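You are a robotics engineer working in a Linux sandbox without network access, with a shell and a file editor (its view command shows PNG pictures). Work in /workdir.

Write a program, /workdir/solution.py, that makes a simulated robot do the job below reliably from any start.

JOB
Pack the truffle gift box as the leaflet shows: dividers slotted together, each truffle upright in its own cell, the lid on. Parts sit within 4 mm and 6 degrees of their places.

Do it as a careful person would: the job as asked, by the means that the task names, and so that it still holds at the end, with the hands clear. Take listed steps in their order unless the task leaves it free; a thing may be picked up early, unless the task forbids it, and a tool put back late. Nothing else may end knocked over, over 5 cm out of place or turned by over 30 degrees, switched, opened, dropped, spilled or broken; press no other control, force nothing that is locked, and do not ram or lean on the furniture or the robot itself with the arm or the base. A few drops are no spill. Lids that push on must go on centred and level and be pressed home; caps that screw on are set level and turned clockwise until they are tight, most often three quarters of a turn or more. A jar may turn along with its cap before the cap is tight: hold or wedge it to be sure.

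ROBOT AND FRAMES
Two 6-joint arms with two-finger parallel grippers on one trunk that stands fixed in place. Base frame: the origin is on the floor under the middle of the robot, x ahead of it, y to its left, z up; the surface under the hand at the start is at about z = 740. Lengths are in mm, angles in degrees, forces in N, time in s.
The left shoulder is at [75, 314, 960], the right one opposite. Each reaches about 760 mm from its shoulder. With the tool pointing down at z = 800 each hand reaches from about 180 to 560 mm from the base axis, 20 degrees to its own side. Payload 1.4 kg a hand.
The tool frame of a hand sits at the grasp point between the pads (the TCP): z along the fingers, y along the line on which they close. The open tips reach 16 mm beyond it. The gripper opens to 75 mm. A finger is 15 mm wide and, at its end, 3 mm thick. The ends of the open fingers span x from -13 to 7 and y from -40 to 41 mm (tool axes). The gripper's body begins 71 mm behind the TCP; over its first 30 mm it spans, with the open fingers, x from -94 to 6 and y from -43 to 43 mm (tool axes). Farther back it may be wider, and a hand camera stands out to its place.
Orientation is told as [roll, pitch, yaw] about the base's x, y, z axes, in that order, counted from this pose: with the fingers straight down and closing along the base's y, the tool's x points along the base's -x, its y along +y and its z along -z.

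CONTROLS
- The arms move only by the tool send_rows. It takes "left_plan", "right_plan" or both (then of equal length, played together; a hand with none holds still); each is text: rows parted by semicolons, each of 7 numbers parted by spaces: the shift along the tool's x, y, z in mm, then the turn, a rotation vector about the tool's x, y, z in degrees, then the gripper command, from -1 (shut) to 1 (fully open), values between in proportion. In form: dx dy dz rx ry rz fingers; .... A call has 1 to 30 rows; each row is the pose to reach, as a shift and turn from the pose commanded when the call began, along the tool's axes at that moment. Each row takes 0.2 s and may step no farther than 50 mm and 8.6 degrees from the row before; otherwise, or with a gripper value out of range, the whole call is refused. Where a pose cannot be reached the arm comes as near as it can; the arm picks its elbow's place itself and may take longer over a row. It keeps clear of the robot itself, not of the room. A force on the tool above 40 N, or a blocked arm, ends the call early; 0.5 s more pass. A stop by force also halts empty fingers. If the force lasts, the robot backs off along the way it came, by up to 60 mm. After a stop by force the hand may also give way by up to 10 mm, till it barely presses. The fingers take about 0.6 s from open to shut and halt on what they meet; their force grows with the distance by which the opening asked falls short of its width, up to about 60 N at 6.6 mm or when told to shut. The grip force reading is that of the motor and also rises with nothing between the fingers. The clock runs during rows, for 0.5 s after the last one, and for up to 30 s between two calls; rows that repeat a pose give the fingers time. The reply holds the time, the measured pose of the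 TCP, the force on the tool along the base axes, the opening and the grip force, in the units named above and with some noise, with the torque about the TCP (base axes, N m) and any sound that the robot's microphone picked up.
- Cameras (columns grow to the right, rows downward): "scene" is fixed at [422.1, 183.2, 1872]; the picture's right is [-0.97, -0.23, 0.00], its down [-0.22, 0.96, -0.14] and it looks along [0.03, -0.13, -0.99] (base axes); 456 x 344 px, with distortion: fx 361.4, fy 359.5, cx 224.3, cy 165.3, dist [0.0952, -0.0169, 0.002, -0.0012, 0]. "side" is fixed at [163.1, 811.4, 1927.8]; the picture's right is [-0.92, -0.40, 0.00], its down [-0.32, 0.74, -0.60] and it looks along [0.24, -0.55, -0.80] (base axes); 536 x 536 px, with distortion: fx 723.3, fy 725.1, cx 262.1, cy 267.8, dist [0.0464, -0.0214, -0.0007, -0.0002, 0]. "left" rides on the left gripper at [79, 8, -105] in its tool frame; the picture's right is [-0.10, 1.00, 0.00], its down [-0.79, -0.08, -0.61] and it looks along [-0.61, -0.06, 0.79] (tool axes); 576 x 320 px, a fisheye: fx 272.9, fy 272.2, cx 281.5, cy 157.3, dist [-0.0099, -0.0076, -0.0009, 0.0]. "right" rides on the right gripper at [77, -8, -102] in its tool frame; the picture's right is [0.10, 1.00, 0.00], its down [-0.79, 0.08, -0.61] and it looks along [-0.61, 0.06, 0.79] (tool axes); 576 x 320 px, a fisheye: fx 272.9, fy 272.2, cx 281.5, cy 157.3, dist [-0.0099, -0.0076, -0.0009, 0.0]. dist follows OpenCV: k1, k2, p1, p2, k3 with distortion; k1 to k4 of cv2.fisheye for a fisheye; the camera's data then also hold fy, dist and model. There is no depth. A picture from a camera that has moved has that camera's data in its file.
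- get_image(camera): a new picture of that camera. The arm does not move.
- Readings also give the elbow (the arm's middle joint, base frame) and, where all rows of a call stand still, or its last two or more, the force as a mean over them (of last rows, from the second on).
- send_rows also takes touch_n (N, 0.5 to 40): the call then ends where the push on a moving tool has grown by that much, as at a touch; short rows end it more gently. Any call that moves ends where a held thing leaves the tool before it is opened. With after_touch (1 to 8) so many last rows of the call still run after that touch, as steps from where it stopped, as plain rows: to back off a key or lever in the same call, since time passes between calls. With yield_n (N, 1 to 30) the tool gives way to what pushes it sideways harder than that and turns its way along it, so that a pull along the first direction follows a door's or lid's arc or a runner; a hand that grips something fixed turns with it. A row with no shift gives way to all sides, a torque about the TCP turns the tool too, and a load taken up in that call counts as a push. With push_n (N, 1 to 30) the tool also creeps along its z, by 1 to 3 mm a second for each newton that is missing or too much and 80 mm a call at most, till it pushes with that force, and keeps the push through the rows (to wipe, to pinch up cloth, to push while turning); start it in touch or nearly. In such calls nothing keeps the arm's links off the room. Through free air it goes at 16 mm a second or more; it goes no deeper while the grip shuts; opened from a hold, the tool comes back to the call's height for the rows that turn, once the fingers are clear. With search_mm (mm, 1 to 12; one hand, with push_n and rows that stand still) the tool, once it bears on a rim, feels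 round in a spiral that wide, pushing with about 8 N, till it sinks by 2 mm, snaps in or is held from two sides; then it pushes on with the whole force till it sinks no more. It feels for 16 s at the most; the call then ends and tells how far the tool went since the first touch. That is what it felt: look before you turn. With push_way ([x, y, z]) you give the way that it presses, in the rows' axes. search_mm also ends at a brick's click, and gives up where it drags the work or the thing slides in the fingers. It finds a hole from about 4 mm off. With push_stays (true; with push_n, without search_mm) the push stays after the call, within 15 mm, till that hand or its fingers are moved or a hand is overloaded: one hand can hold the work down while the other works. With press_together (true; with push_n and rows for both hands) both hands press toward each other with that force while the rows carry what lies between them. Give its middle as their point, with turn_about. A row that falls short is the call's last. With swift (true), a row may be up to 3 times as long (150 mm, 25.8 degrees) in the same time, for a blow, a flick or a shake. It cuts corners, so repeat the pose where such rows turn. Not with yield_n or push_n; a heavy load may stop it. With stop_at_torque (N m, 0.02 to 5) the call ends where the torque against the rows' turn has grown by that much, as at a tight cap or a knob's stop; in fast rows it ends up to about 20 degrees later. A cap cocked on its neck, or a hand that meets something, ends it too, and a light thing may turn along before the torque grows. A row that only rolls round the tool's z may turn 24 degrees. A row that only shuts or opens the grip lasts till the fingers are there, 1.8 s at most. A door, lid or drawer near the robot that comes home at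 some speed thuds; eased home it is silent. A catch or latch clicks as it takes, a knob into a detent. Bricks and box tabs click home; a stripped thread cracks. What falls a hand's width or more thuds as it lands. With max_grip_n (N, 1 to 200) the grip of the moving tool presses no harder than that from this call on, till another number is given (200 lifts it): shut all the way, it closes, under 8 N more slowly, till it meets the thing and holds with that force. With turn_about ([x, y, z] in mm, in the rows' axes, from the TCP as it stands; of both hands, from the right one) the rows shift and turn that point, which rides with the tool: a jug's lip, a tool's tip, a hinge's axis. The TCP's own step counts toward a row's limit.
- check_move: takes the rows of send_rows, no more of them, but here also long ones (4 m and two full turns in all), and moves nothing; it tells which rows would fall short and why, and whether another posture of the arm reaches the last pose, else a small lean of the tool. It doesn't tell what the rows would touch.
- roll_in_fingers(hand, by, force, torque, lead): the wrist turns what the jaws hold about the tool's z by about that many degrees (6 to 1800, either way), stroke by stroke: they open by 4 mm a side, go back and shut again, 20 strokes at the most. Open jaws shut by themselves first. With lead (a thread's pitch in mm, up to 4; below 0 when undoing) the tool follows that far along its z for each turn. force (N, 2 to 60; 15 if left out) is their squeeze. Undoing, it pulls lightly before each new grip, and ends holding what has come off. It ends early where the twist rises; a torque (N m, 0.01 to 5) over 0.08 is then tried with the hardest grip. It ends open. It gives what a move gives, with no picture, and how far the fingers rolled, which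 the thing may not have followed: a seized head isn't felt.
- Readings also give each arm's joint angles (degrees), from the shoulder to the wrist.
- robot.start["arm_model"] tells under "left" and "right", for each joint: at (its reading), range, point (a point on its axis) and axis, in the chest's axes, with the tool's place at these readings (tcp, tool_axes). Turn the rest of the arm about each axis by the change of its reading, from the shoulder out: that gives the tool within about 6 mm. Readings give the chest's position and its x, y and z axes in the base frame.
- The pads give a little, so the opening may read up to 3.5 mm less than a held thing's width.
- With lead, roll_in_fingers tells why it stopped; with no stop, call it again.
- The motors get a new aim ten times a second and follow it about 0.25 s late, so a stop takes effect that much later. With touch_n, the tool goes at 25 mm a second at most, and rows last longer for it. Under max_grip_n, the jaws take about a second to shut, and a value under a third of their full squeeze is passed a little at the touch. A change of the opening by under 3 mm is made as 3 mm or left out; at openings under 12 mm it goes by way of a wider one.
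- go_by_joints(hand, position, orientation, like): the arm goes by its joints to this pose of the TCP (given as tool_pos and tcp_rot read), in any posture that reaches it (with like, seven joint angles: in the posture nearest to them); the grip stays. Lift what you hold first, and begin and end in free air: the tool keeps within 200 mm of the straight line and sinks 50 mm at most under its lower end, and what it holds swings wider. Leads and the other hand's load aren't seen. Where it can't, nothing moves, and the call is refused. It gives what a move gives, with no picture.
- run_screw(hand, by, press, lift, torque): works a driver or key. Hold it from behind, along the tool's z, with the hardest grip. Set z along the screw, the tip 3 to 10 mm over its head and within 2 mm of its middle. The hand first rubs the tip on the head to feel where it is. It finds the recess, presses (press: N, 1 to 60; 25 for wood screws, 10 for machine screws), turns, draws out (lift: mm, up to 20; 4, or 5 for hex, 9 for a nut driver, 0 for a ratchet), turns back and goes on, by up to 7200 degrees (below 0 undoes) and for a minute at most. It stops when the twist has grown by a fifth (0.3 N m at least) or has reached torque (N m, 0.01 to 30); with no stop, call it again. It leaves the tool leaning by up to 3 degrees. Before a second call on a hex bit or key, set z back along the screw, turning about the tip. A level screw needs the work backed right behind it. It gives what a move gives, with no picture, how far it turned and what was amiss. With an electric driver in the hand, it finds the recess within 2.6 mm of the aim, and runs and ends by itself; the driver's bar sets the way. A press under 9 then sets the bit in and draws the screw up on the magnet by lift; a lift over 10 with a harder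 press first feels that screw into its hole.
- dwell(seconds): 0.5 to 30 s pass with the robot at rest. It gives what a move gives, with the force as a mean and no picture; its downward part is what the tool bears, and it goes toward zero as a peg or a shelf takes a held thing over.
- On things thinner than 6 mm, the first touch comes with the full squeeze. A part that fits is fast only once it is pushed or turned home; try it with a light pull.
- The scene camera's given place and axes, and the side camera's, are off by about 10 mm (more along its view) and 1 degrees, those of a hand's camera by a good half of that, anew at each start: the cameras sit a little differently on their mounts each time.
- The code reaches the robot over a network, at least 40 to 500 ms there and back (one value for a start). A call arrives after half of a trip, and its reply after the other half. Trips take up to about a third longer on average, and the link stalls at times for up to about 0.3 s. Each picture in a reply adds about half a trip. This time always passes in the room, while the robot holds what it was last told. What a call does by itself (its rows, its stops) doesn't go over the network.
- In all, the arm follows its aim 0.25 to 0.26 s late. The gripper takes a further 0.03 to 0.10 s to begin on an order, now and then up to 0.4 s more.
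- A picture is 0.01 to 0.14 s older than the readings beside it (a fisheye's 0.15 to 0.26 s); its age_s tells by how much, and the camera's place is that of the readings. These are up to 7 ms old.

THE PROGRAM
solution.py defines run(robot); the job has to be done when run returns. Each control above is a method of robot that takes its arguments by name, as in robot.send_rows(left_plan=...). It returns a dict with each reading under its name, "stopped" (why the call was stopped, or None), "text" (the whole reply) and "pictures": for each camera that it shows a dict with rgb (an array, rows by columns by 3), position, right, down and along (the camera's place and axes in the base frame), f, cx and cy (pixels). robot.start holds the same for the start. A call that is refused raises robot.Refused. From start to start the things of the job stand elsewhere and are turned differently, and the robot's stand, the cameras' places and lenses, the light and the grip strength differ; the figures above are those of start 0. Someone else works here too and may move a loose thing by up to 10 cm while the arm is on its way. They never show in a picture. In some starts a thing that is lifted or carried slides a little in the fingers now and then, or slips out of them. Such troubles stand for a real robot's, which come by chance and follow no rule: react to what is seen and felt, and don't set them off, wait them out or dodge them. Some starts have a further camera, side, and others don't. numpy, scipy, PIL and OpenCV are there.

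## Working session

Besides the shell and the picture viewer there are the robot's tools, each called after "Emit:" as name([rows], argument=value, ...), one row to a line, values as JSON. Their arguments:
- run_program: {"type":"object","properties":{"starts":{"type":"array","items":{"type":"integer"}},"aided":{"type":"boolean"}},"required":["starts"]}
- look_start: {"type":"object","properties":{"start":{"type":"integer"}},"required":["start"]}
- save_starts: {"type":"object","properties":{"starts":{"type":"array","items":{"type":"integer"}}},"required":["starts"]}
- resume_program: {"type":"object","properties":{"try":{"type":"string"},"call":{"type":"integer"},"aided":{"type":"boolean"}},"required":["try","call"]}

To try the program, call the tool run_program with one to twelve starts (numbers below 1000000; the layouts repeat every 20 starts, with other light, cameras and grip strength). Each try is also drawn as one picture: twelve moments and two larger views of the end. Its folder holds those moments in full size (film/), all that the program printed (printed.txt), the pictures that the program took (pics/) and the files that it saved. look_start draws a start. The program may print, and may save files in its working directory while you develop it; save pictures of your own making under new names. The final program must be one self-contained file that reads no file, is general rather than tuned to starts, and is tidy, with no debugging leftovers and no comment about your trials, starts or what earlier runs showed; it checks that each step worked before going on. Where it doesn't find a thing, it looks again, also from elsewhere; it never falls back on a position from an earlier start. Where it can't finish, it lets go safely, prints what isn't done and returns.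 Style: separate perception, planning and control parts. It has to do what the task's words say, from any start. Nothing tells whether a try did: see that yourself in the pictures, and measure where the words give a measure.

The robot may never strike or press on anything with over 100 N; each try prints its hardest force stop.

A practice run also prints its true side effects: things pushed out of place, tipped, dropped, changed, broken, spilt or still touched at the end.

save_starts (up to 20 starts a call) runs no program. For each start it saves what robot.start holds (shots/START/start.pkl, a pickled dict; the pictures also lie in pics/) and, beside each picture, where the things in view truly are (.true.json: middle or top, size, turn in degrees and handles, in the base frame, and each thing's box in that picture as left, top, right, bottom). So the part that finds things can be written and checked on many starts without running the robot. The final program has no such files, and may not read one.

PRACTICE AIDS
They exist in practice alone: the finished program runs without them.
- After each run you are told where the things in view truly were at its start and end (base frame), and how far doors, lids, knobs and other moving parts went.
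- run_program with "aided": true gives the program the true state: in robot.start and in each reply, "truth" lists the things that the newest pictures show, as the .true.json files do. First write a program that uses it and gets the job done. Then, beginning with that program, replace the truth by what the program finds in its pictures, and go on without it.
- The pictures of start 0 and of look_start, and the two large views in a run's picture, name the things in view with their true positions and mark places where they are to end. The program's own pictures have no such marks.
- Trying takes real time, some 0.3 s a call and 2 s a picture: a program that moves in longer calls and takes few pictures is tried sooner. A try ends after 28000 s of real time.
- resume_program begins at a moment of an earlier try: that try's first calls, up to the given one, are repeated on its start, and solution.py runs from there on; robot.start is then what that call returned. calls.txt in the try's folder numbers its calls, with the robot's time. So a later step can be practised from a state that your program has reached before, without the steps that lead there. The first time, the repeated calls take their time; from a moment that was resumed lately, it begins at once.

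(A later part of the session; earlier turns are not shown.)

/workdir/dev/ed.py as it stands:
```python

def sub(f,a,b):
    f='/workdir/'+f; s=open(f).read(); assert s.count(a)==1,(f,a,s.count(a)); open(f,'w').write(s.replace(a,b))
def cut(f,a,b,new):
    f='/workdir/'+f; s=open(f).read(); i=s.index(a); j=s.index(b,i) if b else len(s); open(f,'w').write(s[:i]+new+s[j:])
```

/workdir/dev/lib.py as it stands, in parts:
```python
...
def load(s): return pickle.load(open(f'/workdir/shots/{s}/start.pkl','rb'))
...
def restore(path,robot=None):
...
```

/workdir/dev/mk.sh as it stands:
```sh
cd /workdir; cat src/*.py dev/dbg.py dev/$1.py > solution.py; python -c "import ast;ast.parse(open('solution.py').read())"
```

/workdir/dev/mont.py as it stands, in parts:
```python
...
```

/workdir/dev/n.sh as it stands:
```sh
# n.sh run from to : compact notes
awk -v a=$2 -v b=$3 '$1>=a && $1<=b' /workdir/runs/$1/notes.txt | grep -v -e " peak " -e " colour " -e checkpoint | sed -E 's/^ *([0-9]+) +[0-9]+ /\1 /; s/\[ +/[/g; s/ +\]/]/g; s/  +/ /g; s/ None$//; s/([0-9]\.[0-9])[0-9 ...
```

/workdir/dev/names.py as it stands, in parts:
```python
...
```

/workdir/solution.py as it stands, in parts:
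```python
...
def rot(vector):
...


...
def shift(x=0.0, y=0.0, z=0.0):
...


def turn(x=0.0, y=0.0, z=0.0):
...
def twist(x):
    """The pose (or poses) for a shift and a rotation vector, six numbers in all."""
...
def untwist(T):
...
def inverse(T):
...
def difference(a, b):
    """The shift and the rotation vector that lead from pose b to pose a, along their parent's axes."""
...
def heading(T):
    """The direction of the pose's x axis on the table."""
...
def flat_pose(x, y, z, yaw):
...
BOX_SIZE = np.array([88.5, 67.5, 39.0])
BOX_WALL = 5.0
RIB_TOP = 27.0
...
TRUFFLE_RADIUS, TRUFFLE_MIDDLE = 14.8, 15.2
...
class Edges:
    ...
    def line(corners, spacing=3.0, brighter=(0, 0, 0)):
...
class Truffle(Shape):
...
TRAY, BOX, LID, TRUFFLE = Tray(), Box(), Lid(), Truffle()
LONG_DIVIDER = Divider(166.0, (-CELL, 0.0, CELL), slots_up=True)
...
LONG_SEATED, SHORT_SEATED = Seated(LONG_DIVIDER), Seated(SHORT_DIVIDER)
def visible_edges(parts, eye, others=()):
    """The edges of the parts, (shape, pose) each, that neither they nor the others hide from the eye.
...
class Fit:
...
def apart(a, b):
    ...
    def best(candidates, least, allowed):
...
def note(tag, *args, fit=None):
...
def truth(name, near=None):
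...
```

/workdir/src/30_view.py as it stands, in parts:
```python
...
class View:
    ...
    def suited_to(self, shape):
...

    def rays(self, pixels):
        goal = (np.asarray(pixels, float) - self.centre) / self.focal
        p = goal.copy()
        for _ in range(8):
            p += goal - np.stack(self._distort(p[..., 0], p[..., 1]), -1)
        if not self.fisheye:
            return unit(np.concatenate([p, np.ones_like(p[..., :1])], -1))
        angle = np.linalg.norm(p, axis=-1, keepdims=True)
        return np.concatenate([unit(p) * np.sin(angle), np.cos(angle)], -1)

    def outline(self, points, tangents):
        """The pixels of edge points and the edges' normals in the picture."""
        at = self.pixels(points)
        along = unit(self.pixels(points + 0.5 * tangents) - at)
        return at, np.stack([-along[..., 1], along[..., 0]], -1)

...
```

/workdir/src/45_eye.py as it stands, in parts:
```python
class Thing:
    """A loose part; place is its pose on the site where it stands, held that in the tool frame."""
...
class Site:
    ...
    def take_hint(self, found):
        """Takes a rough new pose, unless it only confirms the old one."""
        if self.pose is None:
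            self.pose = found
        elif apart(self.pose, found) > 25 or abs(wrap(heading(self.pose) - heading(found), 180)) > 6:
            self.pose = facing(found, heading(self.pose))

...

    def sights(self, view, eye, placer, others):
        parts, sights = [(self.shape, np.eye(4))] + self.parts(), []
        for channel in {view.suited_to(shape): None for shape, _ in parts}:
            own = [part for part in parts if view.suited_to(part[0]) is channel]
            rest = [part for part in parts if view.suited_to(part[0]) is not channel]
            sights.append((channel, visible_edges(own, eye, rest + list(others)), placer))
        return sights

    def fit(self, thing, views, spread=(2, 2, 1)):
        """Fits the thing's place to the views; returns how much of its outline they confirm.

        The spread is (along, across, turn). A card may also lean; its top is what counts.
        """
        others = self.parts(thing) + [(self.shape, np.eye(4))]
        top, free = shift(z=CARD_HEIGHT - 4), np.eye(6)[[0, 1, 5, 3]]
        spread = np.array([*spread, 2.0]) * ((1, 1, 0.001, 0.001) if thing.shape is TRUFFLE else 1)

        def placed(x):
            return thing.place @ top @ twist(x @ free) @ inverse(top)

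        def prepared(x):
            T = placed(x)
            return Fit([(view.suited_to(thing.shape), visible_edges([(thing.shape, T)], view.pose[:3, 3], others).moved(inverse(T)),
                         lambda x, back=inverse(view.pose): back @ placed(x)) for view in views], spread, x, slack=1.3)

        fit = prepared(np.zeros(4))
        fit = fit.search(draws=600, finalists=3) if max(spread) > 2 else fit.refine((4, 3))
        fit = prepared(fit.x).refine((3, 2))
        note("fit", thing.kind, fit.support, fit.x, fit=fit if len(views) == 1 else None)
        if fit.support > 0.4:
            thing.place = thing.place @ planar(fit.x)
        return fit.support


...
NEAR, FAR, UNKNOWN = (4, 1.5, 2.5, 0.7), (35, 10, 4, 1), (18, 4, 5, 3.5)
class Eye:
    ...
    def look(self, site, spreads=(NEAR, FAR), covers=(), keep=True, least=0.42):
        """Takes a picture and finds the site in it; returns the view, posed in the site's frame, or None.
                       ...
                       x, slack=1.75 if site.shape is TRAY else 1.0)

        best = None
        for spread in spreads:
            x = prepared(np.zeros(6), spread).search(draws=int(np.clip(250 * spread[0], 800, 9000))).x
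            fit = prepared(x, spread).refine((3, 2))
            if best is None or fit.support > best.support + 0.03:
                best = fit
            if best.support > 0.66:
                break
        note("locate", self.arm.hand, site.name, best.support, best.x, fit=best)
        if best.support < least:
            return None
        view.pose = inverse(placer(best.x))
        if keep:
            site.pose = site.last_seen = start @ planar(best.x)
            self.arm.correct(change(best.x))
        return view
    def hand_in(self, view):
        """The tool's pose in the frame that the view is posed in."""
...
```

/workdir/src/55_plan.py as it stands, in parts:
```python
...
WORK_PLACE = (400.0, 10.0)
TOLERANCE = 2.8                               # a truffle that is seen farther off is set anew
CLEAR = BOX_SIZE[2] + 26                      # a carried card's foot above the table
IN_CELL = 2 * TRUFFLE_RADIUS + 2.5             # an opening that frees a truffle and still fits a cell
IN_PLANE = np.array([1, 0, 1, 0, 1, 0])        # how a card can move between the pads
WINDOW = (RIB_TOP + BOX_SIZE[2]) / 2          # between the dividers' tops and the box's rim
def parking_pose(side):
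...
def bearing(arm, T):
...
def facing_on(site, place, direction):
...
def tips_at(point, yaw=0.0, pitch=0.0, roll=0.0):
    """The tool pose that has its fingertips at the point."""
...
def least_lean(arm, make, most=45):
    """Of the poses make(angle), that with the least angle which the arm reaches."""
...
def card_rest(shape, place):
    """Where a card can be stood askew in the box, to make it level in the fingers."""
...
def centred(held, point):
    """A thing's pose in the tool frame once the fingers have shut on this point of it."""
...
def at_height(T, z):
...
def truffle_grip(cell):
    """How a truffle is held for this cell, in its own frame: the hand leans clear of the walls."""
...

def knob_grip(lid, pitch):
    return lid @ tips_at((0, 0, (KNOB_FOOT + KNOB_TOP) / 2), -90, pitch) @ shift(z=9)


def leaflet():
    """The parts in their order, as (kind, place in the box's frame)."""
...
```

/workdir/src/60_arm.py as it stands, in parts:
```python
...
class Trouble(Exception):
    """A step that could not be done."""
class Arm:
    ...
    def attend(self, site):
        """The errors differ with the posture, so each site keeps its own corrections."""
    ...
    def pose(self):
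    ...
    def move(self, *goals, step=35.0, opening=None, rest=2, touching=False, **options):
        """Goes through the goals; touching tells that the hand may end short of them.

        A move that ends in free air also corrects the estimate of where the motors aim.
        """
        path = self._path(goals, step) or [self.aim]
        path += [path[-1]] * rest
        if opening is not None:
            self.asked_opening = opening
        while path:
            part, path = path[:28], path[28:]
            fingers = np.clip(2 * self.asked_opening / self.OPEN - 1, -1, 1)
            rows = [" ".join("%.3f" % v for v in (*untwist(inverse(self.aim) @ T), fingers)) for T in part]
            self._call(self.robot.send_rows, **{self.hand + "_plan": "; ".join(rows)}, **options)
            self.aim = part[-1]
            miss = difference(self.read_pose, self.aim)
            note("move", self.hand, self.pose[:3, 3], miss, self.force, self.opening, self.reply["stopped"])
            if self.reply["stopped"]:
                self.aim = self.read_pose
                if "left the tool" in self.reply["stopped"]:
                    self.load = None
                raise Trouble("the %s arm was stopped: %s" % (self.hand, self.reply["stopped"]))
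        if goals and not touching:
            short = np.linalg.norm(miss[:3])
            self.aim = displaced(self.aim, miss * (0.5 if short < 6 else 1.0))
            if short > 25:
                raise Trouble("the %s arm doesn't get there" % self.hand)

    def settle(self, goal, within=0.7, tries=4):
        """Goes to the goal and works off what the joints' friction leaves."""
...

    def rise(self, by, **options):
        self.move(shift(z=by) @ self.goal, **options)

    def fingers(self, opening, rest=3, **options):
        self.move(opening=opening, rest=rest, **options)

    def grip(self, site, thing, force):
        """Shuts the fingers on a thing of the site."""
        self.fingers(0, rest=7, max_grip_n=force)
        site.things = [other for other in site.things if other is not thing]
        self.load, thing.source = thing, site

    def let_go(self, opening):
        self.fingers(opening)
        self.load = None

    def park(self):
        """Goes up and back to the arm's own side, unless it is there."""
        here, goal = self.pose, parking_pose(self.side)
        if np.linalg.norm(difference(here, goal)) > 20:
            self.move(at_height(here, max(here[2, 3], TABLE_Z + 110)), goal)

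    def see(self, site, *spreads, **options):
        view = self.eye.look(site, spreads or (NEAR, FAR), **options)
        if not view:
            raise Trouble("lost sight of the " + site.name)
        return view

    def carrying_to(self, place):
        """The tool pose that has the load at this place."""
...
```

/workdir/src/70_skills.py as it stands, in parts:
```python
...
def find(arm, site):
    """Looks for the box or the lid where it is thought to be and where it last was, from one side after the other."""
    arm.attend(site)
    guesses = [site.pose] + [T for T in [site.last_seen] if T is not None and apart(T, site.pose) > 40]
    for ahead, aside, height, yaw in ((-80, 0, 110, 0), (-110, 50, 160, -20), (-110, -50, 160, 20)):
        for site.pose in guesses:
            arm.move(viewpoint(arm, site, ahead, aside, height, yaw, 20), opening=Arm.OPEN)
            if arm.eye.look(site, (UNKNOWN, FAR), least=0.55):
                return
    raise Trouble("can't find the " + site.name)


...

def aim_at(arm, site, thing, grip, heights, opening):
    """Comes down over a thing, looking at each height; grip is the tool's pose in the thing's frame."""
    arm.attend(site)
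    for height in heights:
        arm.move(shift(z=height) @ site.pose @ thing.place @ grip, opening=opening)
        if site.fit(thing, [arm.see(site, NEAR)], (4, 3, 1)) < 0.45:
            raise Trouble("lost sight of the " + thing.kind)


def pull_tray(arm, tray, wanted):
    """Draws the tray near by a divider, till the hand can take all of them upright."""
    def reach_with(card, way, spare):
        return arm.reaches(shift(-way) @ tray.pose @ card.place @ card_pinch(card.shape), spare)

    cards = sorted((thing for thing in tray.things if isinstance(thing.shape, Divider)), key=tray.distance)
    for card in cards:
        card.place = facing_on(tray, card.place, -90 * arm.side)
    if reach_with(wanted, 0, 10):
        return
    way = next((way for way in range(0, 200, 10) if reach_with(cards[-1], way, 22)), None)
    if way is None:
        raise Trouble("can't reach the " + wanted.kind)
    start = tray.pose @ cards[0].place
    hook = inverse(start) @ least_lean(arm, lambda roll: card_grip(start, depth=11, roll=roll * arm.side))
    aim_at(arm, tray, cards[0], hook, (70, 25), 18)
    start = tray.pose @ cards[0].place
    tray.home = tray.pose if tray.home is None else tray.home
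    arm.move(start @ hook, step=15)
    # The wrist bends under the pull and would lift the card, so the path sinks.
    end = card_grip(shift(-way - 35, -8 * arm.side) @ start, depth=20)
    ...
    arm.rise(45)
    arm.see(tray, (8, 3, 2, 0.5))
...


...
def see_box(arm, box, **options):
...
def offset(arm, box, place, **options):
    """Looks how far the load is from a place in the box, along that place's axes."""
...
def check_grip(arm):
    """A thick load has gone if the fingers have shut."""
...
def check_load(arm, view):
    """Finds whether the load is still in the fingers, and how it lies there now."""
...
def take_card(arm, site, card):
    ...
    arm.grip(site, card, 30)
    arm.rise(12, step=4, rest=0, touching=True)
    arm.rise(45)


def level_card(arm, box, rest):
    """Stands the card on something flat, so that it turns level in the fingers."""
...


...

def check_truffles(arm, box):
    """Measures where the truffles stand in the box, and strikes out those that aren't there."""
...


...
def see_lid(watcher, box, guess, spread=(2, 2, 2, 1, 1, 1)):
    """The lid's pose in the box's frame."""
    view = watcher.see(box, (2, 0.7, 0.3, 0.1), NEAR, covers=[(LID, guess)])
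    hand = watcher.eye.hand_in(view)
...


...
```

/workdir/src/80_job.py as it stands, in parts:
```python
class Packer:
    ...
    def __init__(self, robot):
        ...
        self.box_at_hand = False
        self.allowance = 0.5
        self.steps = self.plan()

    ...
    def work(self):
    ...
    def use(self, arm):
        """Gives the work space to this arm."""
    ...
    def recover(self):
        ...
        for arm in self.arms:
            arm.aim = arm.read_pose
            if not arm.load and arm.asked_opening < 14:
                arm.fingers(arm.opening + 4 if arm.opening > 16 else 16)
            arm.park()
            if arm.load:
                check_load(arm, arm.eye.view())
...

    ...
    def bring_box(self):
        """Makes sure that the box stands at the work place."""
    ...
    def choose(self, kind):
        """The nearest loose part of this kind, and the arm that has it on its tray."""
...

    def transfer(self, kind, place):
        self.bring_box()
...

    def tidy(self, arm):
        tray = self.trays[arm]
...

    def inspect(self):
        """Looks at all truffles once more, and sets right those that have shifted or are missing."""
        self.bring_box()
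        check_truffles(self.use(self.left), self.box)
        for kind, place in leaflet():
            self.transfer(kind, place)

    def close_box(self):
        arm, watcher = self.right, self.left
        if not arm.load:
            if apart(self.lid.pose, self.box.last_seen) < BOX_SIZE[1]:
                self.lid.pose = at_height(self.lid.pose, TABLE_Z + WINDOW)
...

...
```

```bash
cd /workdir; cat > /tmp/p1.py <<'E'
exec(open('/workdir/dev/ed.py').read())
# ---- perception
cut('src/30_view.py','    def rays(self','    def outline(self','')
sub('src/45_eye.py','''        """Takes a rough new pose, unless it only confirms the old one."""
        if self.pose is None:
            self.pose = found
        elif apart''','''        """Takes a rough new pose, unless it only confirms the old one or lies farther off than anything gets pushed."""
        if self.pose is None:
            self.pose = found
        elif self.shape is not LID and self.last_seen is not None and apart(self.last_seen, found) > 160:
            return
        elif apart''')
cut('src/45_eye.py','    def sights(self','    def fit(self','''    def sights(self, view, eye, placer, others):
        """The edges by which the site is found. Loose cards only hide others: their places are less sure."""
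        parts, sights = [(self.shape, np.eye(4))] + self.parts(), []
        for channel in {view.suited_to(shape): None for shape, _ in parts if not isinstance(shape, Divider)}:
            own = [part for part in parts if view.suited_to(part[0]) is channel]
            rest = [part for part in parts if view.suited_to(part[0]) is not channel]
            sights.append((channel, visible_edges(own, eye, rest + list(others)), placer))
        return sights

''')
sub('src/45_eye.py','''            if best.support > 0.66:
''','''            if best.support > 0.7 and np.all(np.abs(best.x) < 2.2 * best.spread):
''')
# ---- planning
cut('src/55_plan.py','TOLERANCE =','IN_PLANE','''TOLERANCE = 3.0                               # a truffle that is seen farther off is centred anew
CLEAR = BOX_SIZE[2] + 36                      # a carried card's foot above the table
HOVER = RIB_TOP + 2.5                         # the same, just before it meets a slot
IN_CELL = 2 * TRUFFLE_RADIUS + 1.5            # an opening that frees a truffle and still fits a cell
RELEASE = (1.2, 0.0, 5.5)                     # where a truffle is let go: high, so that the open fingers don't wedge
''')
sub('src/55_plan.py','''def knob_grip(''','''def top_grip(arm, box, truffle, cell):
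    """The tool pose that pinches a packed truffle above the dividers, closing the way that the walls leave most room."""
    spot = truffle.place[:2, 3]
    gaps = BOX_SIZE[:2] - BOX_WALL - np.abs(spot) - TRUFFLE_RADIUS
    frame = facing_on(box, flat_pose(*spot, BOX_WALL, 90 if gaps[0] > gaps[1] else 0), heading(box.pose @ cell))
    frame = facing_on(box, frame, -45 * arm.side)
    roll = 9 * np.sign(spot @ frame[:2, 1]) * (gaps.max() < 7)
    height = RIB_TOP + 1 - BOX_WALL
    return least_lean(arm, lambda pitch: box.pose @ frame @ tips_at((0, 0, height), 0, pitch, roll))


def knob_grip(''')
sub('src/55_plan.py','''    frame = facing_on(box, flat_pose(*spot, BOX_WALL, 90 if gaps[0] > gaps[1] else 0), heading(box.pose @ cell))
    frame = facing_on(box, frame, -45 * arm.side)
''','''    frame = facing_on(box, flat_pose(*spot, BOX_WALL, 90 if gaps[0] > gaps[1] else 0), -45 * arm.side)
''')
sub('src/55_plan.py','def top_grip(arm, box, truffle, cell):','def top_grip(arm, box, truffle):')
# ---- arm
sub('src/60_arm.py','''        if goals and not touching:
            short''','''        if goals and not touching:
            if miss[2] > 3 and self.force[2] > 9:
                raise Trouble("the %s hand came down on something" % self.hand)
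            short''')
sub('src/60_arm.py','''    def rise(self, by, **options):
        self.move(shift(z=by) @ self.goal, **options)
''','''    def rise(self, by, **options):
        self.move(shift(z=by) @ self.goal, **options)

    def steered_to(self, goal):
        """Where to aim so that the tool gets to the goal, if it trails its aim as it does now."""
        return goal @ inverse(self.pose) @ self.goal

    def sink(self, most):
        """Goes on down in short steps till something bears the tool."""
        free = np.clip(self.force[2], 0.5, 2.5)
        for _ in range(int(most / 3)):
            self.rise(-3, touching=True)
            if self.force[2] > free + 3:
                break
''')
sub('src/60_arm.py','''        here, goal = self.pose, parking_pose(self.side)
        if np.linalg.norm(difference(here, goal)) > 20:
''','''        here, goal = self.goal, parking_pose(self.side)
        if np.linalg.norm(difference(self.pose, goal)) > 20:
''')
sub('src/60_arm.py','''        view = self.eye.look(site, spreads or (NEAR, FAR), **options)
        if not view:
''','''        """Finds the site. A look that fails or corrects the hand by much is repeated: the arm may have swayed."""
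        for _ in range(2):
            before = self.pose
            view = self.eye.look(site, spreads or (NEAR, FAR), **options)
            change = difference(self.pose, before)
            if view and abs(change[2]) < 4.5 and np.linalg.norm(change[3:]) < 1.3:
                break
        if not view:
''')
# ---- skills
sub('src/70_skills.py','''    for ahead, aside, height, yaw in ((-80, 0, 110, 0), (-110, 50, 160, -20), (-110, -50, 160, 20)):
        for site.pose in guesses:''','''    for ahead, aside, height, yaw in ((-80, 0, 110, 0), (-110, 50, 160, -20), (-110, -50, 160, 20)):
        for site.pose in (T for T in guesses if T[1, 3] * arm.side > -170):''')
cut('src/70_skills.py','def aim_at(','def pull_tray(','''def aim_at(arm, site, thing, grip, heights, opening):
    """Comes down over a thing, looking at each height; grip is the tool's pose in the thing's frame."""
    arm.attend(site)
    for height in heights:
        for _ in range(3):
            arm.move(shift(z=height) @ site.pose @ thing.place @ grip, opening=opening)
            if site.fit(thing, [arm.see(site, NEAR)], (4, 3, 1)) < 0.45:
                raise Trouble("lost sight of the " + thing.kind)
            if apart(arm.pose, site.pose @ thing.place @ grip) < 3 + height / 8:
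                break


''')
sub('src/70_skills.py','''    arm.rise(12, step=4, rest=0, touching=True)
    arm.rise(45)
''','''    arm.rise(12, step=4, rest=0, touching=True)
    arm.rise(60)
''')
cut('src/70_skills.py','def level_card(','def check_truffles(','''def carry_over(arm, box, place):
    """Brings the load to a place over the box, also if the box has been shifted; returns the view from there."""
    arm.attend(box)
    for _ in range(3):
        arm.move(arm.carrying_to(box.pose @ place))
        view = see_box(arm, box)
        if apart(arm.pose, arm.carrying_to(box.pose @ place)) < 8:
            return view
    raise Trouble("the looks at the box don't agree")


def level_card(arm, box, rest):
    """Stands the card on something flat, so that it turns level in the fingers."""
    card = arm.load
    check_load(arm, carry_over(arm, box, at_height(rest, CLEAR)))
    arm.move(arm.carrying_to(box.pose @ at_height(rest, WINDOW + 12)), arm.carrying_to(box.pose @ shift(z=-7) @ rest),
             step=10, touching=True, max_grip_n=30)
    believed = arm.eye.hand_in(see_box(arm, box, keep=False)) @ card.held
    slip = untwist(inverse(believed) @ flat_pose(*believed[:2, 3], rest[2, 3], heading(believed)))
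    note("level", slip, truth(card.kind, box.pose @ rest))
    if abs(slip[2]) > 8:
        raise Trouble("the %s doesn't get down into the box" % card.kind)
    card.held = card.held @ twist(slip * IN_PLANE)
    arm.fingers(0, rest=2, max_grip_n=60)
    arm.move(arm.carrying_to(box.pose @ at_height(rest, WINDOW + 2)), step=10)
    see_box(arm, box)


def skew(card, miss):
    """How far the card's worse end is off its line."""
    return abs(miss[1]) + card.shape.half * abs(np.radians(miss[5]))


def line_up_card(arm, box, hover):
    """Turns the card straight between the walls, which centre it lengthwise, and brings it over its slots.

    Each correction ends on the way down, so that the joints' friction acts as it will in the slots.
    """
    card, goal = arm.load, arm.carrying_to(box.pose @ hover)
    for _ in range(5):
        arm.move(shift(z=7) @ goal, goal, step=7, touching=True)
        miss = offset(arm, box, hover)
        card.held = card.held @ shift(np.clip(miss[0], -1, 1) - miss[0])
        if skew(card, miss) < 1.0 and miss[2] < 2:
            break
        goal = arm.steered_to(arm.carrying_to(box.pose @ hover))


def set_card(arm, box, place):
    """Slots the card home. It is pushed only lightly, since it wedges in the box if it tilts."""
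    card = arm.load
    for aside in (0, 0, -1, 1, -2, 2):
        level_card(arm, box, card_rest(card.shape, place))
        hover = at_height(place, HOVER) @ shift(y=aside)
        line_up_card(arm, box, hover)
        arm.sink(HOVER - BOX_WALL + 9)
        miss = offset(arm, box, place, keep=False)
        if 2 < miss[2] < 8:
            arm.rise(-miss[2] - 2, step=3, touching=True)
            miss = offset(arm, box, place, keep=False)
        if miss[2] < 3 and skew(card, miss) < 3.5:
            break
        arm.move(*(arm.carrying_to(box.pose @ at_height(hover, z)) for z in (WINDOW, CLEAR)), step=8, touching=True)
    else:
        raise Trouble("the %s doesn't go home" % card.kind)
    arm.let_go(16)
    box.things.append(Thing(card.kind, LONG_SEATED if card.shape is LONG_DIVIDER else SHORT_SEATED, place))
    arm.rise(50)


def grip_truffle(arm, site, truffle, grip, opening):
    aim_at(arm, site, truffle, grip, (30,), opening)
    for _ in range(3):
        arm.move(site.pose @ truffle.place @ grip, step=10)
        view = arm.see(site, NEAR)
        if site.fit(truffle, [view]) < 0.45:
            raise Trouble("lost sight of the " + truffle.kind)
        miss = difference(inverse(truffle.place) @ arm.eye.hand_in(view), grip)
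        note("reach", miss)
        if np.all(np.abs(miss[:3]) < (2.0, 2.5, 1.3)):
            break
    else:
        if np.any(np.abs(miss[:3]) > 4):
            raise Trouble("can't get at the " + truffle.kind)
    truffle.held = centred(inverse(arm.eye.hand_in(view)) @ truffle.place, Truffle.CENTRE)
    arm.grip(site, truffle, 4)
    check_grip(arm)


def take_truffle(arm, tray, truffle, cell):
    truffle.place = truffle.place @ turn(z=bearing(arm, tray.pose @ truffle.place) - heading(tray.pose @ truffle.place))
    grip_truffle(arm, tray, truffle, truffle_grip(cell), 46)
    arm.rise(60, step=15, rest=0, touching=True)
    check_grip(arm)


def steer(arm, box, place, within, tries):
    """Works the load to a place in the box, by sight."""
    for _ in range(tries):
        miss = offset(arm, box, place)
        if np.hypot(*miss[:2]) < within and abs(miss[2]) < 1.5:
            break
        if arm.force[2] > 7:
            raise Trouble("the %s doesn't go into its cell" % arm.load.kind)
        arm.move(arm.steered_to(arm.carrying_to(box.pose @ place)), step=5, touching=True)


def leave_truffle(arm, box, place):
    """Lets go, and narrows the fingers on the way out so that they can't take the dividers along."""
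    truffle = arm.load
    check_grip(arm)
    arm.let_go(IN_CELL)
    truffle.place = place
    box.things.append(truffle)
    arm.rise(13, step=5, touching=True)
    arm.fingers(IN_CELL - 5, rest=2)
    arm.rise(32, step=16)
    if box.fit(truffle, [see_box(arm, box)], (3, 3, 1)) < 0.55:
        check_truffles(arm, box)
    if truffle not in box.things:
        raise Trouble("the %s isn't in its cell" % truffle.kind)
    note("placed", untwist(inverse(place) @ truffle.place)[:2], 1.2, truth("box"), truth(truffle.kind, box.pose @ place))


def set_truffle(arm, box, place):
    """Lowers the truffle into its cell, looking on the way."""
    release = place @ shift(*RELEASE)
    check_load(arm, carry_over(arm, box, shift(z=48) @ place))
    arm.settle(arm.carrying_to(box.pose @ shift(z=12) @ release), within=1.5, tries=2)
    steer(arm, box, shift(z=12) @ release, 2.5, 2)
    arm.move(arm.steered_to(arm.carrying_to(box.pose @ release)), step=6, touching=True)
    steer(arm, box, release, 1.1, 3)
    leave_truffle(arm, box, place)


def centre_truffle(arm, box, truffle, cell):
    """Shifts a truffle to the middle of its cell, holding it by its top."""
    arm.attend(box)
    tool = inverse(box.pose) @ top_grip(arm, box, truffle)
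    turned = rot([0, 0, heading(tool) + 180])
    truffle.place, place = pose(truffle.place[:3, 3], turned), pose(cell[:3, 3], turned)
    grip_truffle(arm, box, truffle, inverse(truffle.place) @ tool, IN_CELL)
    arm.move(shift(z=3) @ arm.steered_to(arm.carrying_to(box.pose @ shift(z=2) @ place)), step=2, touching=True)
    steer(arm, box, shift(z=2) @ place, 0.9, 3)
    leave_truffle(arm, box, place)


''')
sub('src/70_skills.py','watcher.see(box, (2, 0.7, 0.3, 0.1), NEAR, covers=[(LID, guess)])','watcher.see(box, (2, 0.7, 0.3, 0.1), covers=[(LID, guess)], least=0.3)')
# ---- job
sub('src/80_job.py','        self.allowance = 0.5\n','')
sub('src/80_job.py','''            arm.aim = arm.read_pose
            if not arm.load and''','''            if not arm.load and''')
sub('src/80_job.py','''                arm.aim = arm.read_pose
                if arm.load:''','''                if arm.load:''')
cut('src/80_job.py','    def transfer(','    def tidy(','''    def packed(self, kind, place):
        return next((thing for thing in self.box.things if thing.kind == kind and apart(thing.place, place) < 12), None)

    def transfer(self, kind, place):
        """Brings a part from its tray to its place in the box, unless it is there."""
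        self.bring_box()
        if self.packed(kind, place):
            return
        arm = next((arm for arm in self.arms if arm.load), None)
        arm, thing = (arm, arm.load) if arm else self.choose(kind)
        tray, place = self.trays[self.use(arm)], facing_on(self.box, place, -45 * arm.side)
        if thing.shape is TRUFFLE:
            if not arm.load:
                take_truffle(arm, tray, thing, place)
            set_truffle(arm, self.box, place)
        else:
            if not arm.load:
                pull_tray(arm, tray, thing)
                take_card(arm, tray, thing)
            set_card(arm, self.box, place)

''')
cut('src/80_job.py','    def inspect(','    def close_box(','''    def inspect(self):
        """Looks at all truffles once more, and sets right those that are missing or off their places."""
        self.bring_box()
        check_truffles(self.use(self.left), self.box)
        for kind, place in leaflet():
            self.transfer(kind, place)
            for _ in range(3):
                if apart(self.packed(kind, place).place, place) > TOLERANCE:
                    centre_truffle(self.use(self.left), self.box, self.packed(kind, place), place)

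''')
E
python /tmp/p1.py && sh dev/mk.sh e8 && python dev/names.py solution.py; grep -h checkpoint runs/025_start104/notes.txt | awk '{printf "%s:%s ",$4,$6}'
```

```text
undefined []
unused ['MOVES', 'report', 'run']
unused members []
26:0 25:8 24:16 23:17 22:36 21:43 20:86 19:121 18:149 17:171 16:198 15:219 14:236 13:254 12:269 11:287 10:307 09:355 08:373 07:390 06:409 05:429 04:448 03:455 02:455 01:459 
```

```bash
cd /workdir; cat > /tmp/p2.py <<'E'
exec(open('/workdir/dev/ed.py').read())
sub('src/80_job.py','''        check_truffles(self.use(self.left), self.box)
''','''        if not any(arm.load for arm in self.arms):
            check_truffles(self.use(self.left), self.box)
''')
E
python /tmp/p2.py; cat > dev/e10.py <<'E'


def errors(job):
    note('ERR', *['%+.1f,%+.1f' % tuple(job.packed(k, p).place[:2, 3] - p[:2, 3]) if job.packed(k, p) else None for k, p in leaflet()[5:]])


def main(robot):
    job = restore(robot)
    arm, box = job.use(job.left), job.box
    check_truffles(arm, box); errors(job)
    offs = [(4, 4), (-4.5, 0), (0, -4.5), (3, 3), (4.5, 0), (3, -3), (0, 4.5), (0, 4.5), (4, -4), (0, 0), (3, 3), (0, 0)]
    for (kind, place), off in zip(leaflet()[5:], offs):
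        if any(off):
            try: centre_truffle(arm, box, job.packed(kind, place), shift(*off) @ place)
            except Trouble as e:
                note('TROUBLE', e)
                if arm.load: arm.let_go(31)
                arm.rise(50, touching=True)
    check_truffles(arm, box); errors(job)
    job.steps = [("check the truffles", job.inspect)]
    job.work()
    check_truffles(arm, box); errors(job)
E
sh dev/mk.sh e10
```

```text
(no output)
```

Emit:
resume_program(try="025_start104", call=448, aided=true)

```text
start 104: the program ran to its end; ended at 1066 s after 208 calls; force stops 0; side effects: none; picture: runs/026_start104/film.png
truly, at the start (base frame, mm): gift box middle [569.0, 76.0, 759.0], turned -87.0 degrees; long divider middle [658.0, 350.0, 759.0], turned -90.0 degrees; long divider middle [698.0, 350.0, 759.0], turned -90.0 degrees; short divider middle [448.0, -275.0, 759.0], turned -90.0 degrees; short divider middle [483.0, -275.0, 759.0], turned -90.0 degrees; short divider middle [518.0, -275.0, 759.0], turned -90.0 degrees; carob truffle middle [468.0, 437.0, 763.0], turned -90.0 degrees; carob truffle middle [468.0, 379.0, 763.0], turned -90.0 degrees; carob truffle middle [468.0, 321.0, 763.0], turned -90.0 degrees; carob truffle middle [468.0, 263.0, 763.0], turned -90.0 degrees; coconut truffle middle [528.0, 437.0, 763.0], turned -90.0 degrees; coconut truffle middle [528.0, 379.0, 763.0], turned -90.0 degrees; coconut truffle middle [528.0, 321.0, 763.0], turned -90.0 degrees; coconut truffle middle [528.0, 263.0, 763.0], turned -90.0 degrees; raspberry truffle middle [588.0, 437.0, 763.0], turned -90.0 degrees; raspberry truffle middle [588.0, 379.0, 763.0], turned -90.0 degrees
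truly, at the end (base frame, mm): gift box middle [412.0, 20.0, 759.0], turned -86.0 degrees; long divider middle [434.0, 22.0, 756.0], turned -86.0 degrees; long divider middle [391.0, 19.0, 756.0], turned -86.0 degrees; short divider middle [413.0, 20.0, 756.0], turned -177.0 degrees; short divider middle [416.0, -22.0, 756.0], turned -175.0 degrees; short divider middle [409.0, 63.0, 756.0], turned -178.0 degrees; carob truffle middle [369.0, 79.0, 760.0], turned -115.0 degrees; carob truffle middle [373.0, -47.0, 760.0], turned -101.0 degrees; carob truffle middle [450.0, 89.0, 760.0], turned -92.0 degrees; carob truffle middle [465.0, -43.0, 760.0], turned -74.0 degrees; coconut truffle middle [370.0, 39.0, 760.0], turned -106.0 degrees; coconut truffle middle [455.0, 4.0, 760.0], turned -101.0 degrees; coconut truffle middle [409.0, 83.0, 760.0], turned 171.0 degrees; coconut truffle middle [419.0, -44.0, 760.0], turned -161.0 degrees; raspberry truffle middle [374.0, -3.0, 760.0], turned -102.0 degrees; raspberry truffle middle [452.0, 45.0, 760.0], turned -102.0 degrees
resumed /workdir/runs/025_start104/cp_04.pkl
Trouble (check the truffles): the left hand came down on something
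Trouble (check the truffles): the carob isn't in the fingers
Trouble (check the truffles): can't find a carob
Trouble (check the truffles): can't find a carob
Trouble (check the truffles): can't find a carob
```

```bash
cd /workdir; grep -e ERR -e TROUBLE -e placed -e reach runs/026_start104/notes.txt | cut -c1-170
```

```text
 452  667 ERR -1.0,-1.1 -1.8,-1.5 -1.0,+1.1 -1.2,+0.7 +1.4,-0.5 +0.2,-0.3 -1.8,-0.9 -1.2,+1.2 +0.4,-1.4 +2.2,+0.2 -2.0,-0.5 -1.2,+1.1
 456  675 reach [0.22 0.26 1.85 0.35 0.06 0.38]
 458  682 reach [ 0.66  0.31 -0.11 -0.2   0.29  0.01]
 468  708 placed [-0.69 -0.17] 1.20 [(413, 20, 759, -86, 0)] [(462, -42, 760, -77, 0)]
 472  715 reach [-1.44  1.15  0.22 -0.03  0.42  0.22]
 485  738 placed [0.45 0.04] 1.20 [(413, 20, 759, -86, 0)] [(450, 90, 760, -92, 0)]
 489  745 reach [ 0.38  1.14  2.69  0.15  0.22 -0.24]
 491  750 reach [ 0.41  0.61  2.28  0.29  0.2  -0.21]
 493  755 reach [ 0.    0.74  2.24  0.6  -0.32 -0.04]
 506  782 placed [0.15 2.  ] 1.20 [(412, 20, 759, -86, 0)] [(373, -46, 760, -101, 0)]
 510  788 reach [-0.49 -1.86  1.37 -0.14 -0.31  0.39]
 512  792 reach [-0.76 -1.35 -0.63 -0.1   0.01  0.31]
 514  804 TROUBLE the left arm was stopped: stopped in row 6 (left hand): the held thing left the tool; the commanded pose is now the measured one
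 519  813 reach [-0.03 -1.37  0.17 -0.09  0.17 -0.02]
 521  826 TROUBLE the left arm was stopped: stopped in row 6 (left hand): the held thing left the tool; the commanded pose is now the measured one
 526  834 reach [ 0.    1.75  0.45  0.23 -0.35  0.14]
 528  845 TROUBLE the left arm was stopped: stopped in row 6 (left hand): the held thing left the tool; the commanded pose is now the measured one
 533  855 TROUBLE lost sight of the coconut
 540  866 reach [ 0.   -2.04  3.94 -0.04  0.04  0.16]
 542  869 reach [-0.03 -2.11  2.19 -0.19 -0.04  0.09]
 544  871 reach [-0.69 -1.7   0.34 -0.06  0.23  0.08]
 548  886 TROUBLE the left arm was stopped: stopped in row 3 (left hand): the held thing left the tool; the commanded pose is now the measured one
 553  894 reach [-0.88  1.62  0.94 -0.23 -0.04 -0.03]
 554  898 TROUBLE the left arm was stopped: stopped in row 5 (left hand): the held thing left the tool; the commanded pose is now the measured one
 559  906 reach [ 0.71 -1.11  1.02  0.01 -0.23  0.12]
 561  916 TROUBLE the left arm was stopped: stopped in row 5 (left hand): the held thing left the tool; the commanded pose is now the measured one
 566  927 ERR +3.0,+2.7 -3.9,-0.1 +0.7,-2.5 None None None -1.9,-0.8 None -0.4,-1.3 +2.2,+0.2 None -1.2,+1.3
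 574  942 reach [0.36 0.94 9.7  0.62 0.33 0.27]
 575  945 TROUBLE check the truffles the left hand came down on something
 586  967 reach [ 0.12 -0.36  1.95 -0.11  0.34  0.14]
 588  970 reach [-1.69 -0.9  -4.63 -0.12  0.29  0.09]
 590  974 reach [-0.85  0.29  0.61 -0.17  0.14 -0.02]
 591  981 TROUBLE check the truffles the carob isn't in the fingers
 612 1025 TROUBLE check the truffles can't find a carob
 632 1066 TROUBLE check the truffles can't find a carob
 652 1099 TROUBLE check the truffles can't find a carob
 656 1107 ERR None -3.5,-0.2 +0.9,-2.4 None None None -2.0,-0.9 None -0.5,-1.4 +2.1,+0.3 None -1.2,+1.2
```

```bash
cd /workdir; sh dev/n.sh 026_start104 456 468 150 | grep -v locate; sh dev/n.sh 026_start104 509 515 150| grep -v locate; sh dev/n.sh 026_start104 518 522 150| grep -v locate; sh dev/n.sh 026_start104 570 591 150 | grep -v " fit "; cd runs/026_start104; python ../../dev/mont.py /tmp/a.png 0.5 3 fit_458_*fit.jpg fit_461_*locate.jpg fit_512_*fit.jpg fit_519_*fit.jpg fit_574_*fit.jpg fit_590_*fit.jpg
```

```text
456 fit carob 0.5 [-0.0 -0.2 0. 0.]
456 reach [0.2 0.2 1.8 0.3 0.0 0.3]
457 move left [455.6 -44.0 784.4] [0.5 0.1 0.7 0.0 -0.1 0.1] [0.2 -0.3 0.4] 31.70
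458 fit carob 0.5 [0.2 0.1 -0. 0.]
458 reach [0.6 0.3 -0.1 -0.2 0.2 0.0]
459 move left [455.8 -45.4 783.1] [0.4 -1.3 -0.6 -0.0 -0.2 -0.2] [4.9 -4.8 1.1] 24.00
460 move left [459.5 -48.9 788.7] [0.3 -1.0 -0.3 -0.2 -0.3 -0.4] [-5.3 4.4 -0.1] 23.50
461 offset [-0.2 0.3 3.1 0.1 -0.2 -0.3] [(412, 21, 759, -86, 0)] [(463, -42, 764, -78, 4)]
462 move left [459.7 -48.9 785.5] [0.7 -0.5 -0.6 -0.1 -0.1 -0.4] [-4.5 5. -0.1] 23.50
463 offset [-0.2 0.1 -0.5 -0.2 0. -0.0] [(412, 21, 759, -86, 0)] [(463, -42, 761, -77, 5)]
464 move left [459.1 -48.7 785.] [0.1 -0.3 -1.2 -0.1 0.3 -0.5] [3.4 -3.1 0.8] 31.50
465 move left [459.5 -49.7 797.0] [0.5 -1.3 -2.1 -0.2 0.2 -0.6] [-3.1 2.6 -1.2] 31.50
466 move left [457.7 -48.2 794.8] [-1.2 0.1 -4.4 0.0 0.5 -0.4] [6. -7.6 -1.8] 24.40
467 move left [459.4 -51.4 832.1] [0.4 -3.0 0.9 -0.4 0.0 -0.6] [-2.4 3.3 1.9] 24.40
468 fit carob 0.5 [-0.6 -0.1 0. -0.]
468 placed [-0.6 -0.1] 1.2 [(413, 20, 759, -86, 0)] [(462, -42, 760, -77, 0)]
509 move left [367.0 76.9 784.9] [-1.0 0.3 1.1 -0.2 0.2 0.3] [-2. 2.1 2.3] 31.70
510 fit carob 0.6 [0.1 0.4 0. 0.]
510 reach [-0.4 -1.8 1.3 -0.1 -0.3 0.3]
511 move left [367.5 76.3 783.4] [-1.3 -0.0 -0.3 -0.0 0.0 0.1] [-4.6 2.8 0.4] 31.70
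512 fit carob 0.7 [0.1 0.2 -0. 0.]
512 reach [-0.7 -1.3 -0.6 -0.1 0.0 0.3]
513 move left [368.6 76.1 783.8] [0.4 -0.2 -0.0 0.0 0.0 -0.2] [-2.4 2.4 1.8] 24.00
514 move left [373.6 73.5 791.1] [2.2 1.0 3.2 0.4 -0.5 -0.4] [4.4 -3.6 3.1] 0.0 stopped in row 6 (left hand): the held thing left the tool; the comman
514 TROUBLE the left arm was stopped: stopped in row 6 (left hand): the held thing left the tool; the commanded pose is now the measured one
515 move left [371.2 75.0 837.0] [-2.4 1.5 -4.1 0.2 0.2 -0.1] [-0.2 0.6 -1.1] 0.00
518 move left [415.6 -48.4 784.4] [-0.8 0. 0.4 0.0 0.4 -0.0] [-5. 5. 2.4] 31.00
519 fit coconut 0.6 [0.2 0.1 0. 0.]
519 reach [-0.0 -1.3 0.1 -0.0 0.1 -0.0]
520 move left [416.3 -48.4 783.4] [0.2 0. -0.8 -0.1 -0.2 -0.0] [1.9 -2.3 2.4] 25.50
521 move left [419.1 -50.7 792.0] [1.4 1.0 2.0 0.4 -0.4 0.3] [0.7 -1.5 2.7] 0.0 stopped in row 6 (left hand): the held thing left the tool; the comman
521 TROUBLE the left arm was stopped: stopped in row 6 (left hand): the held thing left the tool; the commanded pose is now the measured one
522 move left [420.2 -49.8 841.6] [1.1 0.9 -0.4 -0.1 -0.2 0.0] [-3.7 3.8 0.6] 0.00
570 locate left box 0.8 [1.6 -0.4 -0.0 -1.7 0.0 -0.2]
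571 move left [456.4 -45.1 814.3] [-0.8 3.5 0.6 -0.0 -0.4 0.2] [3.5 -3.5 0.] 29.90
572 locate left box 0.7 [-0.6 1.6 0.0 -0.8 0.2 0.4]
573 move left [459.9 -47.0 791.7] [0.4 0.5 8.0 0.4 -0.3 0.3] [-4.8 4.8 7.2] 29.90
574 locate left box 0.7 [-0.9 0.5 0.1 1.8 -0.0 -0.2]
574 reach [0.3 0.9 9.7 0.6 0.3 0.2]
575 move left [460.2 -46.2 791.3] [0.9 0.3 7.7 0.5 -0.9 0.2] [-1.4 -4.2 17.4] 29.90
575 TROUBLE check the truffles the left hand came down on something
576 move left [283.0 310.8 863.4] [3.0 0.8 -6.5 0.1 0.0 -0.5] [3. 0.3 -0.5] 29.90
577 move left [351.6 67.2 851.1] [-0.2 2. 1.1 -0.3 0.2 0.6] [-2.4 2.5 1.1] 74.60
578 locate left box 0.8 [1.3 -1.3 0.0 1.7 -0.1 0.1]
579 move left [426.3 60.1 839.6] [0.6 -1.1 -0.3 -0.4 -0.3 0.1] [-3.2 1.5 0.3] 74.60
580 locate left box 0.8 [-1.6 0.0 0. -0.5 -0.1 -0.1]
581 move left [368.9 -8.4 838.2] [0.0 -1.4 -1.7 -0.0 0.6 -0.6] [1.9 -2.7 -1.4] 74.60
582 locate left box 0.8 [2.3 -0.8 -0.1 -2.2 0.1 -0.2]
583 move left [458.5 -49.5 816.8] [1.2 -0.5 3.1 -0.1 -0.4 0.2] [-5.1 6.3 -0.9] 29.70
584 locate left box 0.6 [-0.7 1.3 -0.0 -0.4 0.1 0.2]
585 move left [459.1 -47.0 786.0] [-0.5 1.5 2.3 0.3 0.1 0.2] [-0.3 -0.3 1.1] 29.70
586 locate left box 0.6 [-0.9 1.1 0.1 0.2 0. 0.0]
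586 reach [0.1 -0.3 1.9 -0.1 0.3 0.1]
587 move left [458.9 -45.3 780.4] [-0.7 1.4 -3.3 0.2 0.1 0.] [0.9 -1.6 -1.1] 29.70
588 locate left box 0.7 [0.3 0.2 -0.1 -1.0 0.0 -0.0]
588 reach [-1.6 -0.9 -4.6 -0.1 0.2 0.0]
589 move left [459.7 -46.5 784.0] [-0.4 0.4 0.3 0.0 0.0 0.1] [-5.3 3.6 0.2] 29.70
590 locate left box 0.6 [-0.2 0.3 0.1 0.6 -0.0 0.0]
590 reach [-0.8 0.2 0.6 -0.1 0.1 -0.0]
591 move left [460.6 -46.7 789.4] [0.5 0.0 4.8 0.2 -0.1 -0.1] [-6.7 5.3 5.2] 0.40
591 TROUBLE check the truffles the carob isn't in the fingers
```

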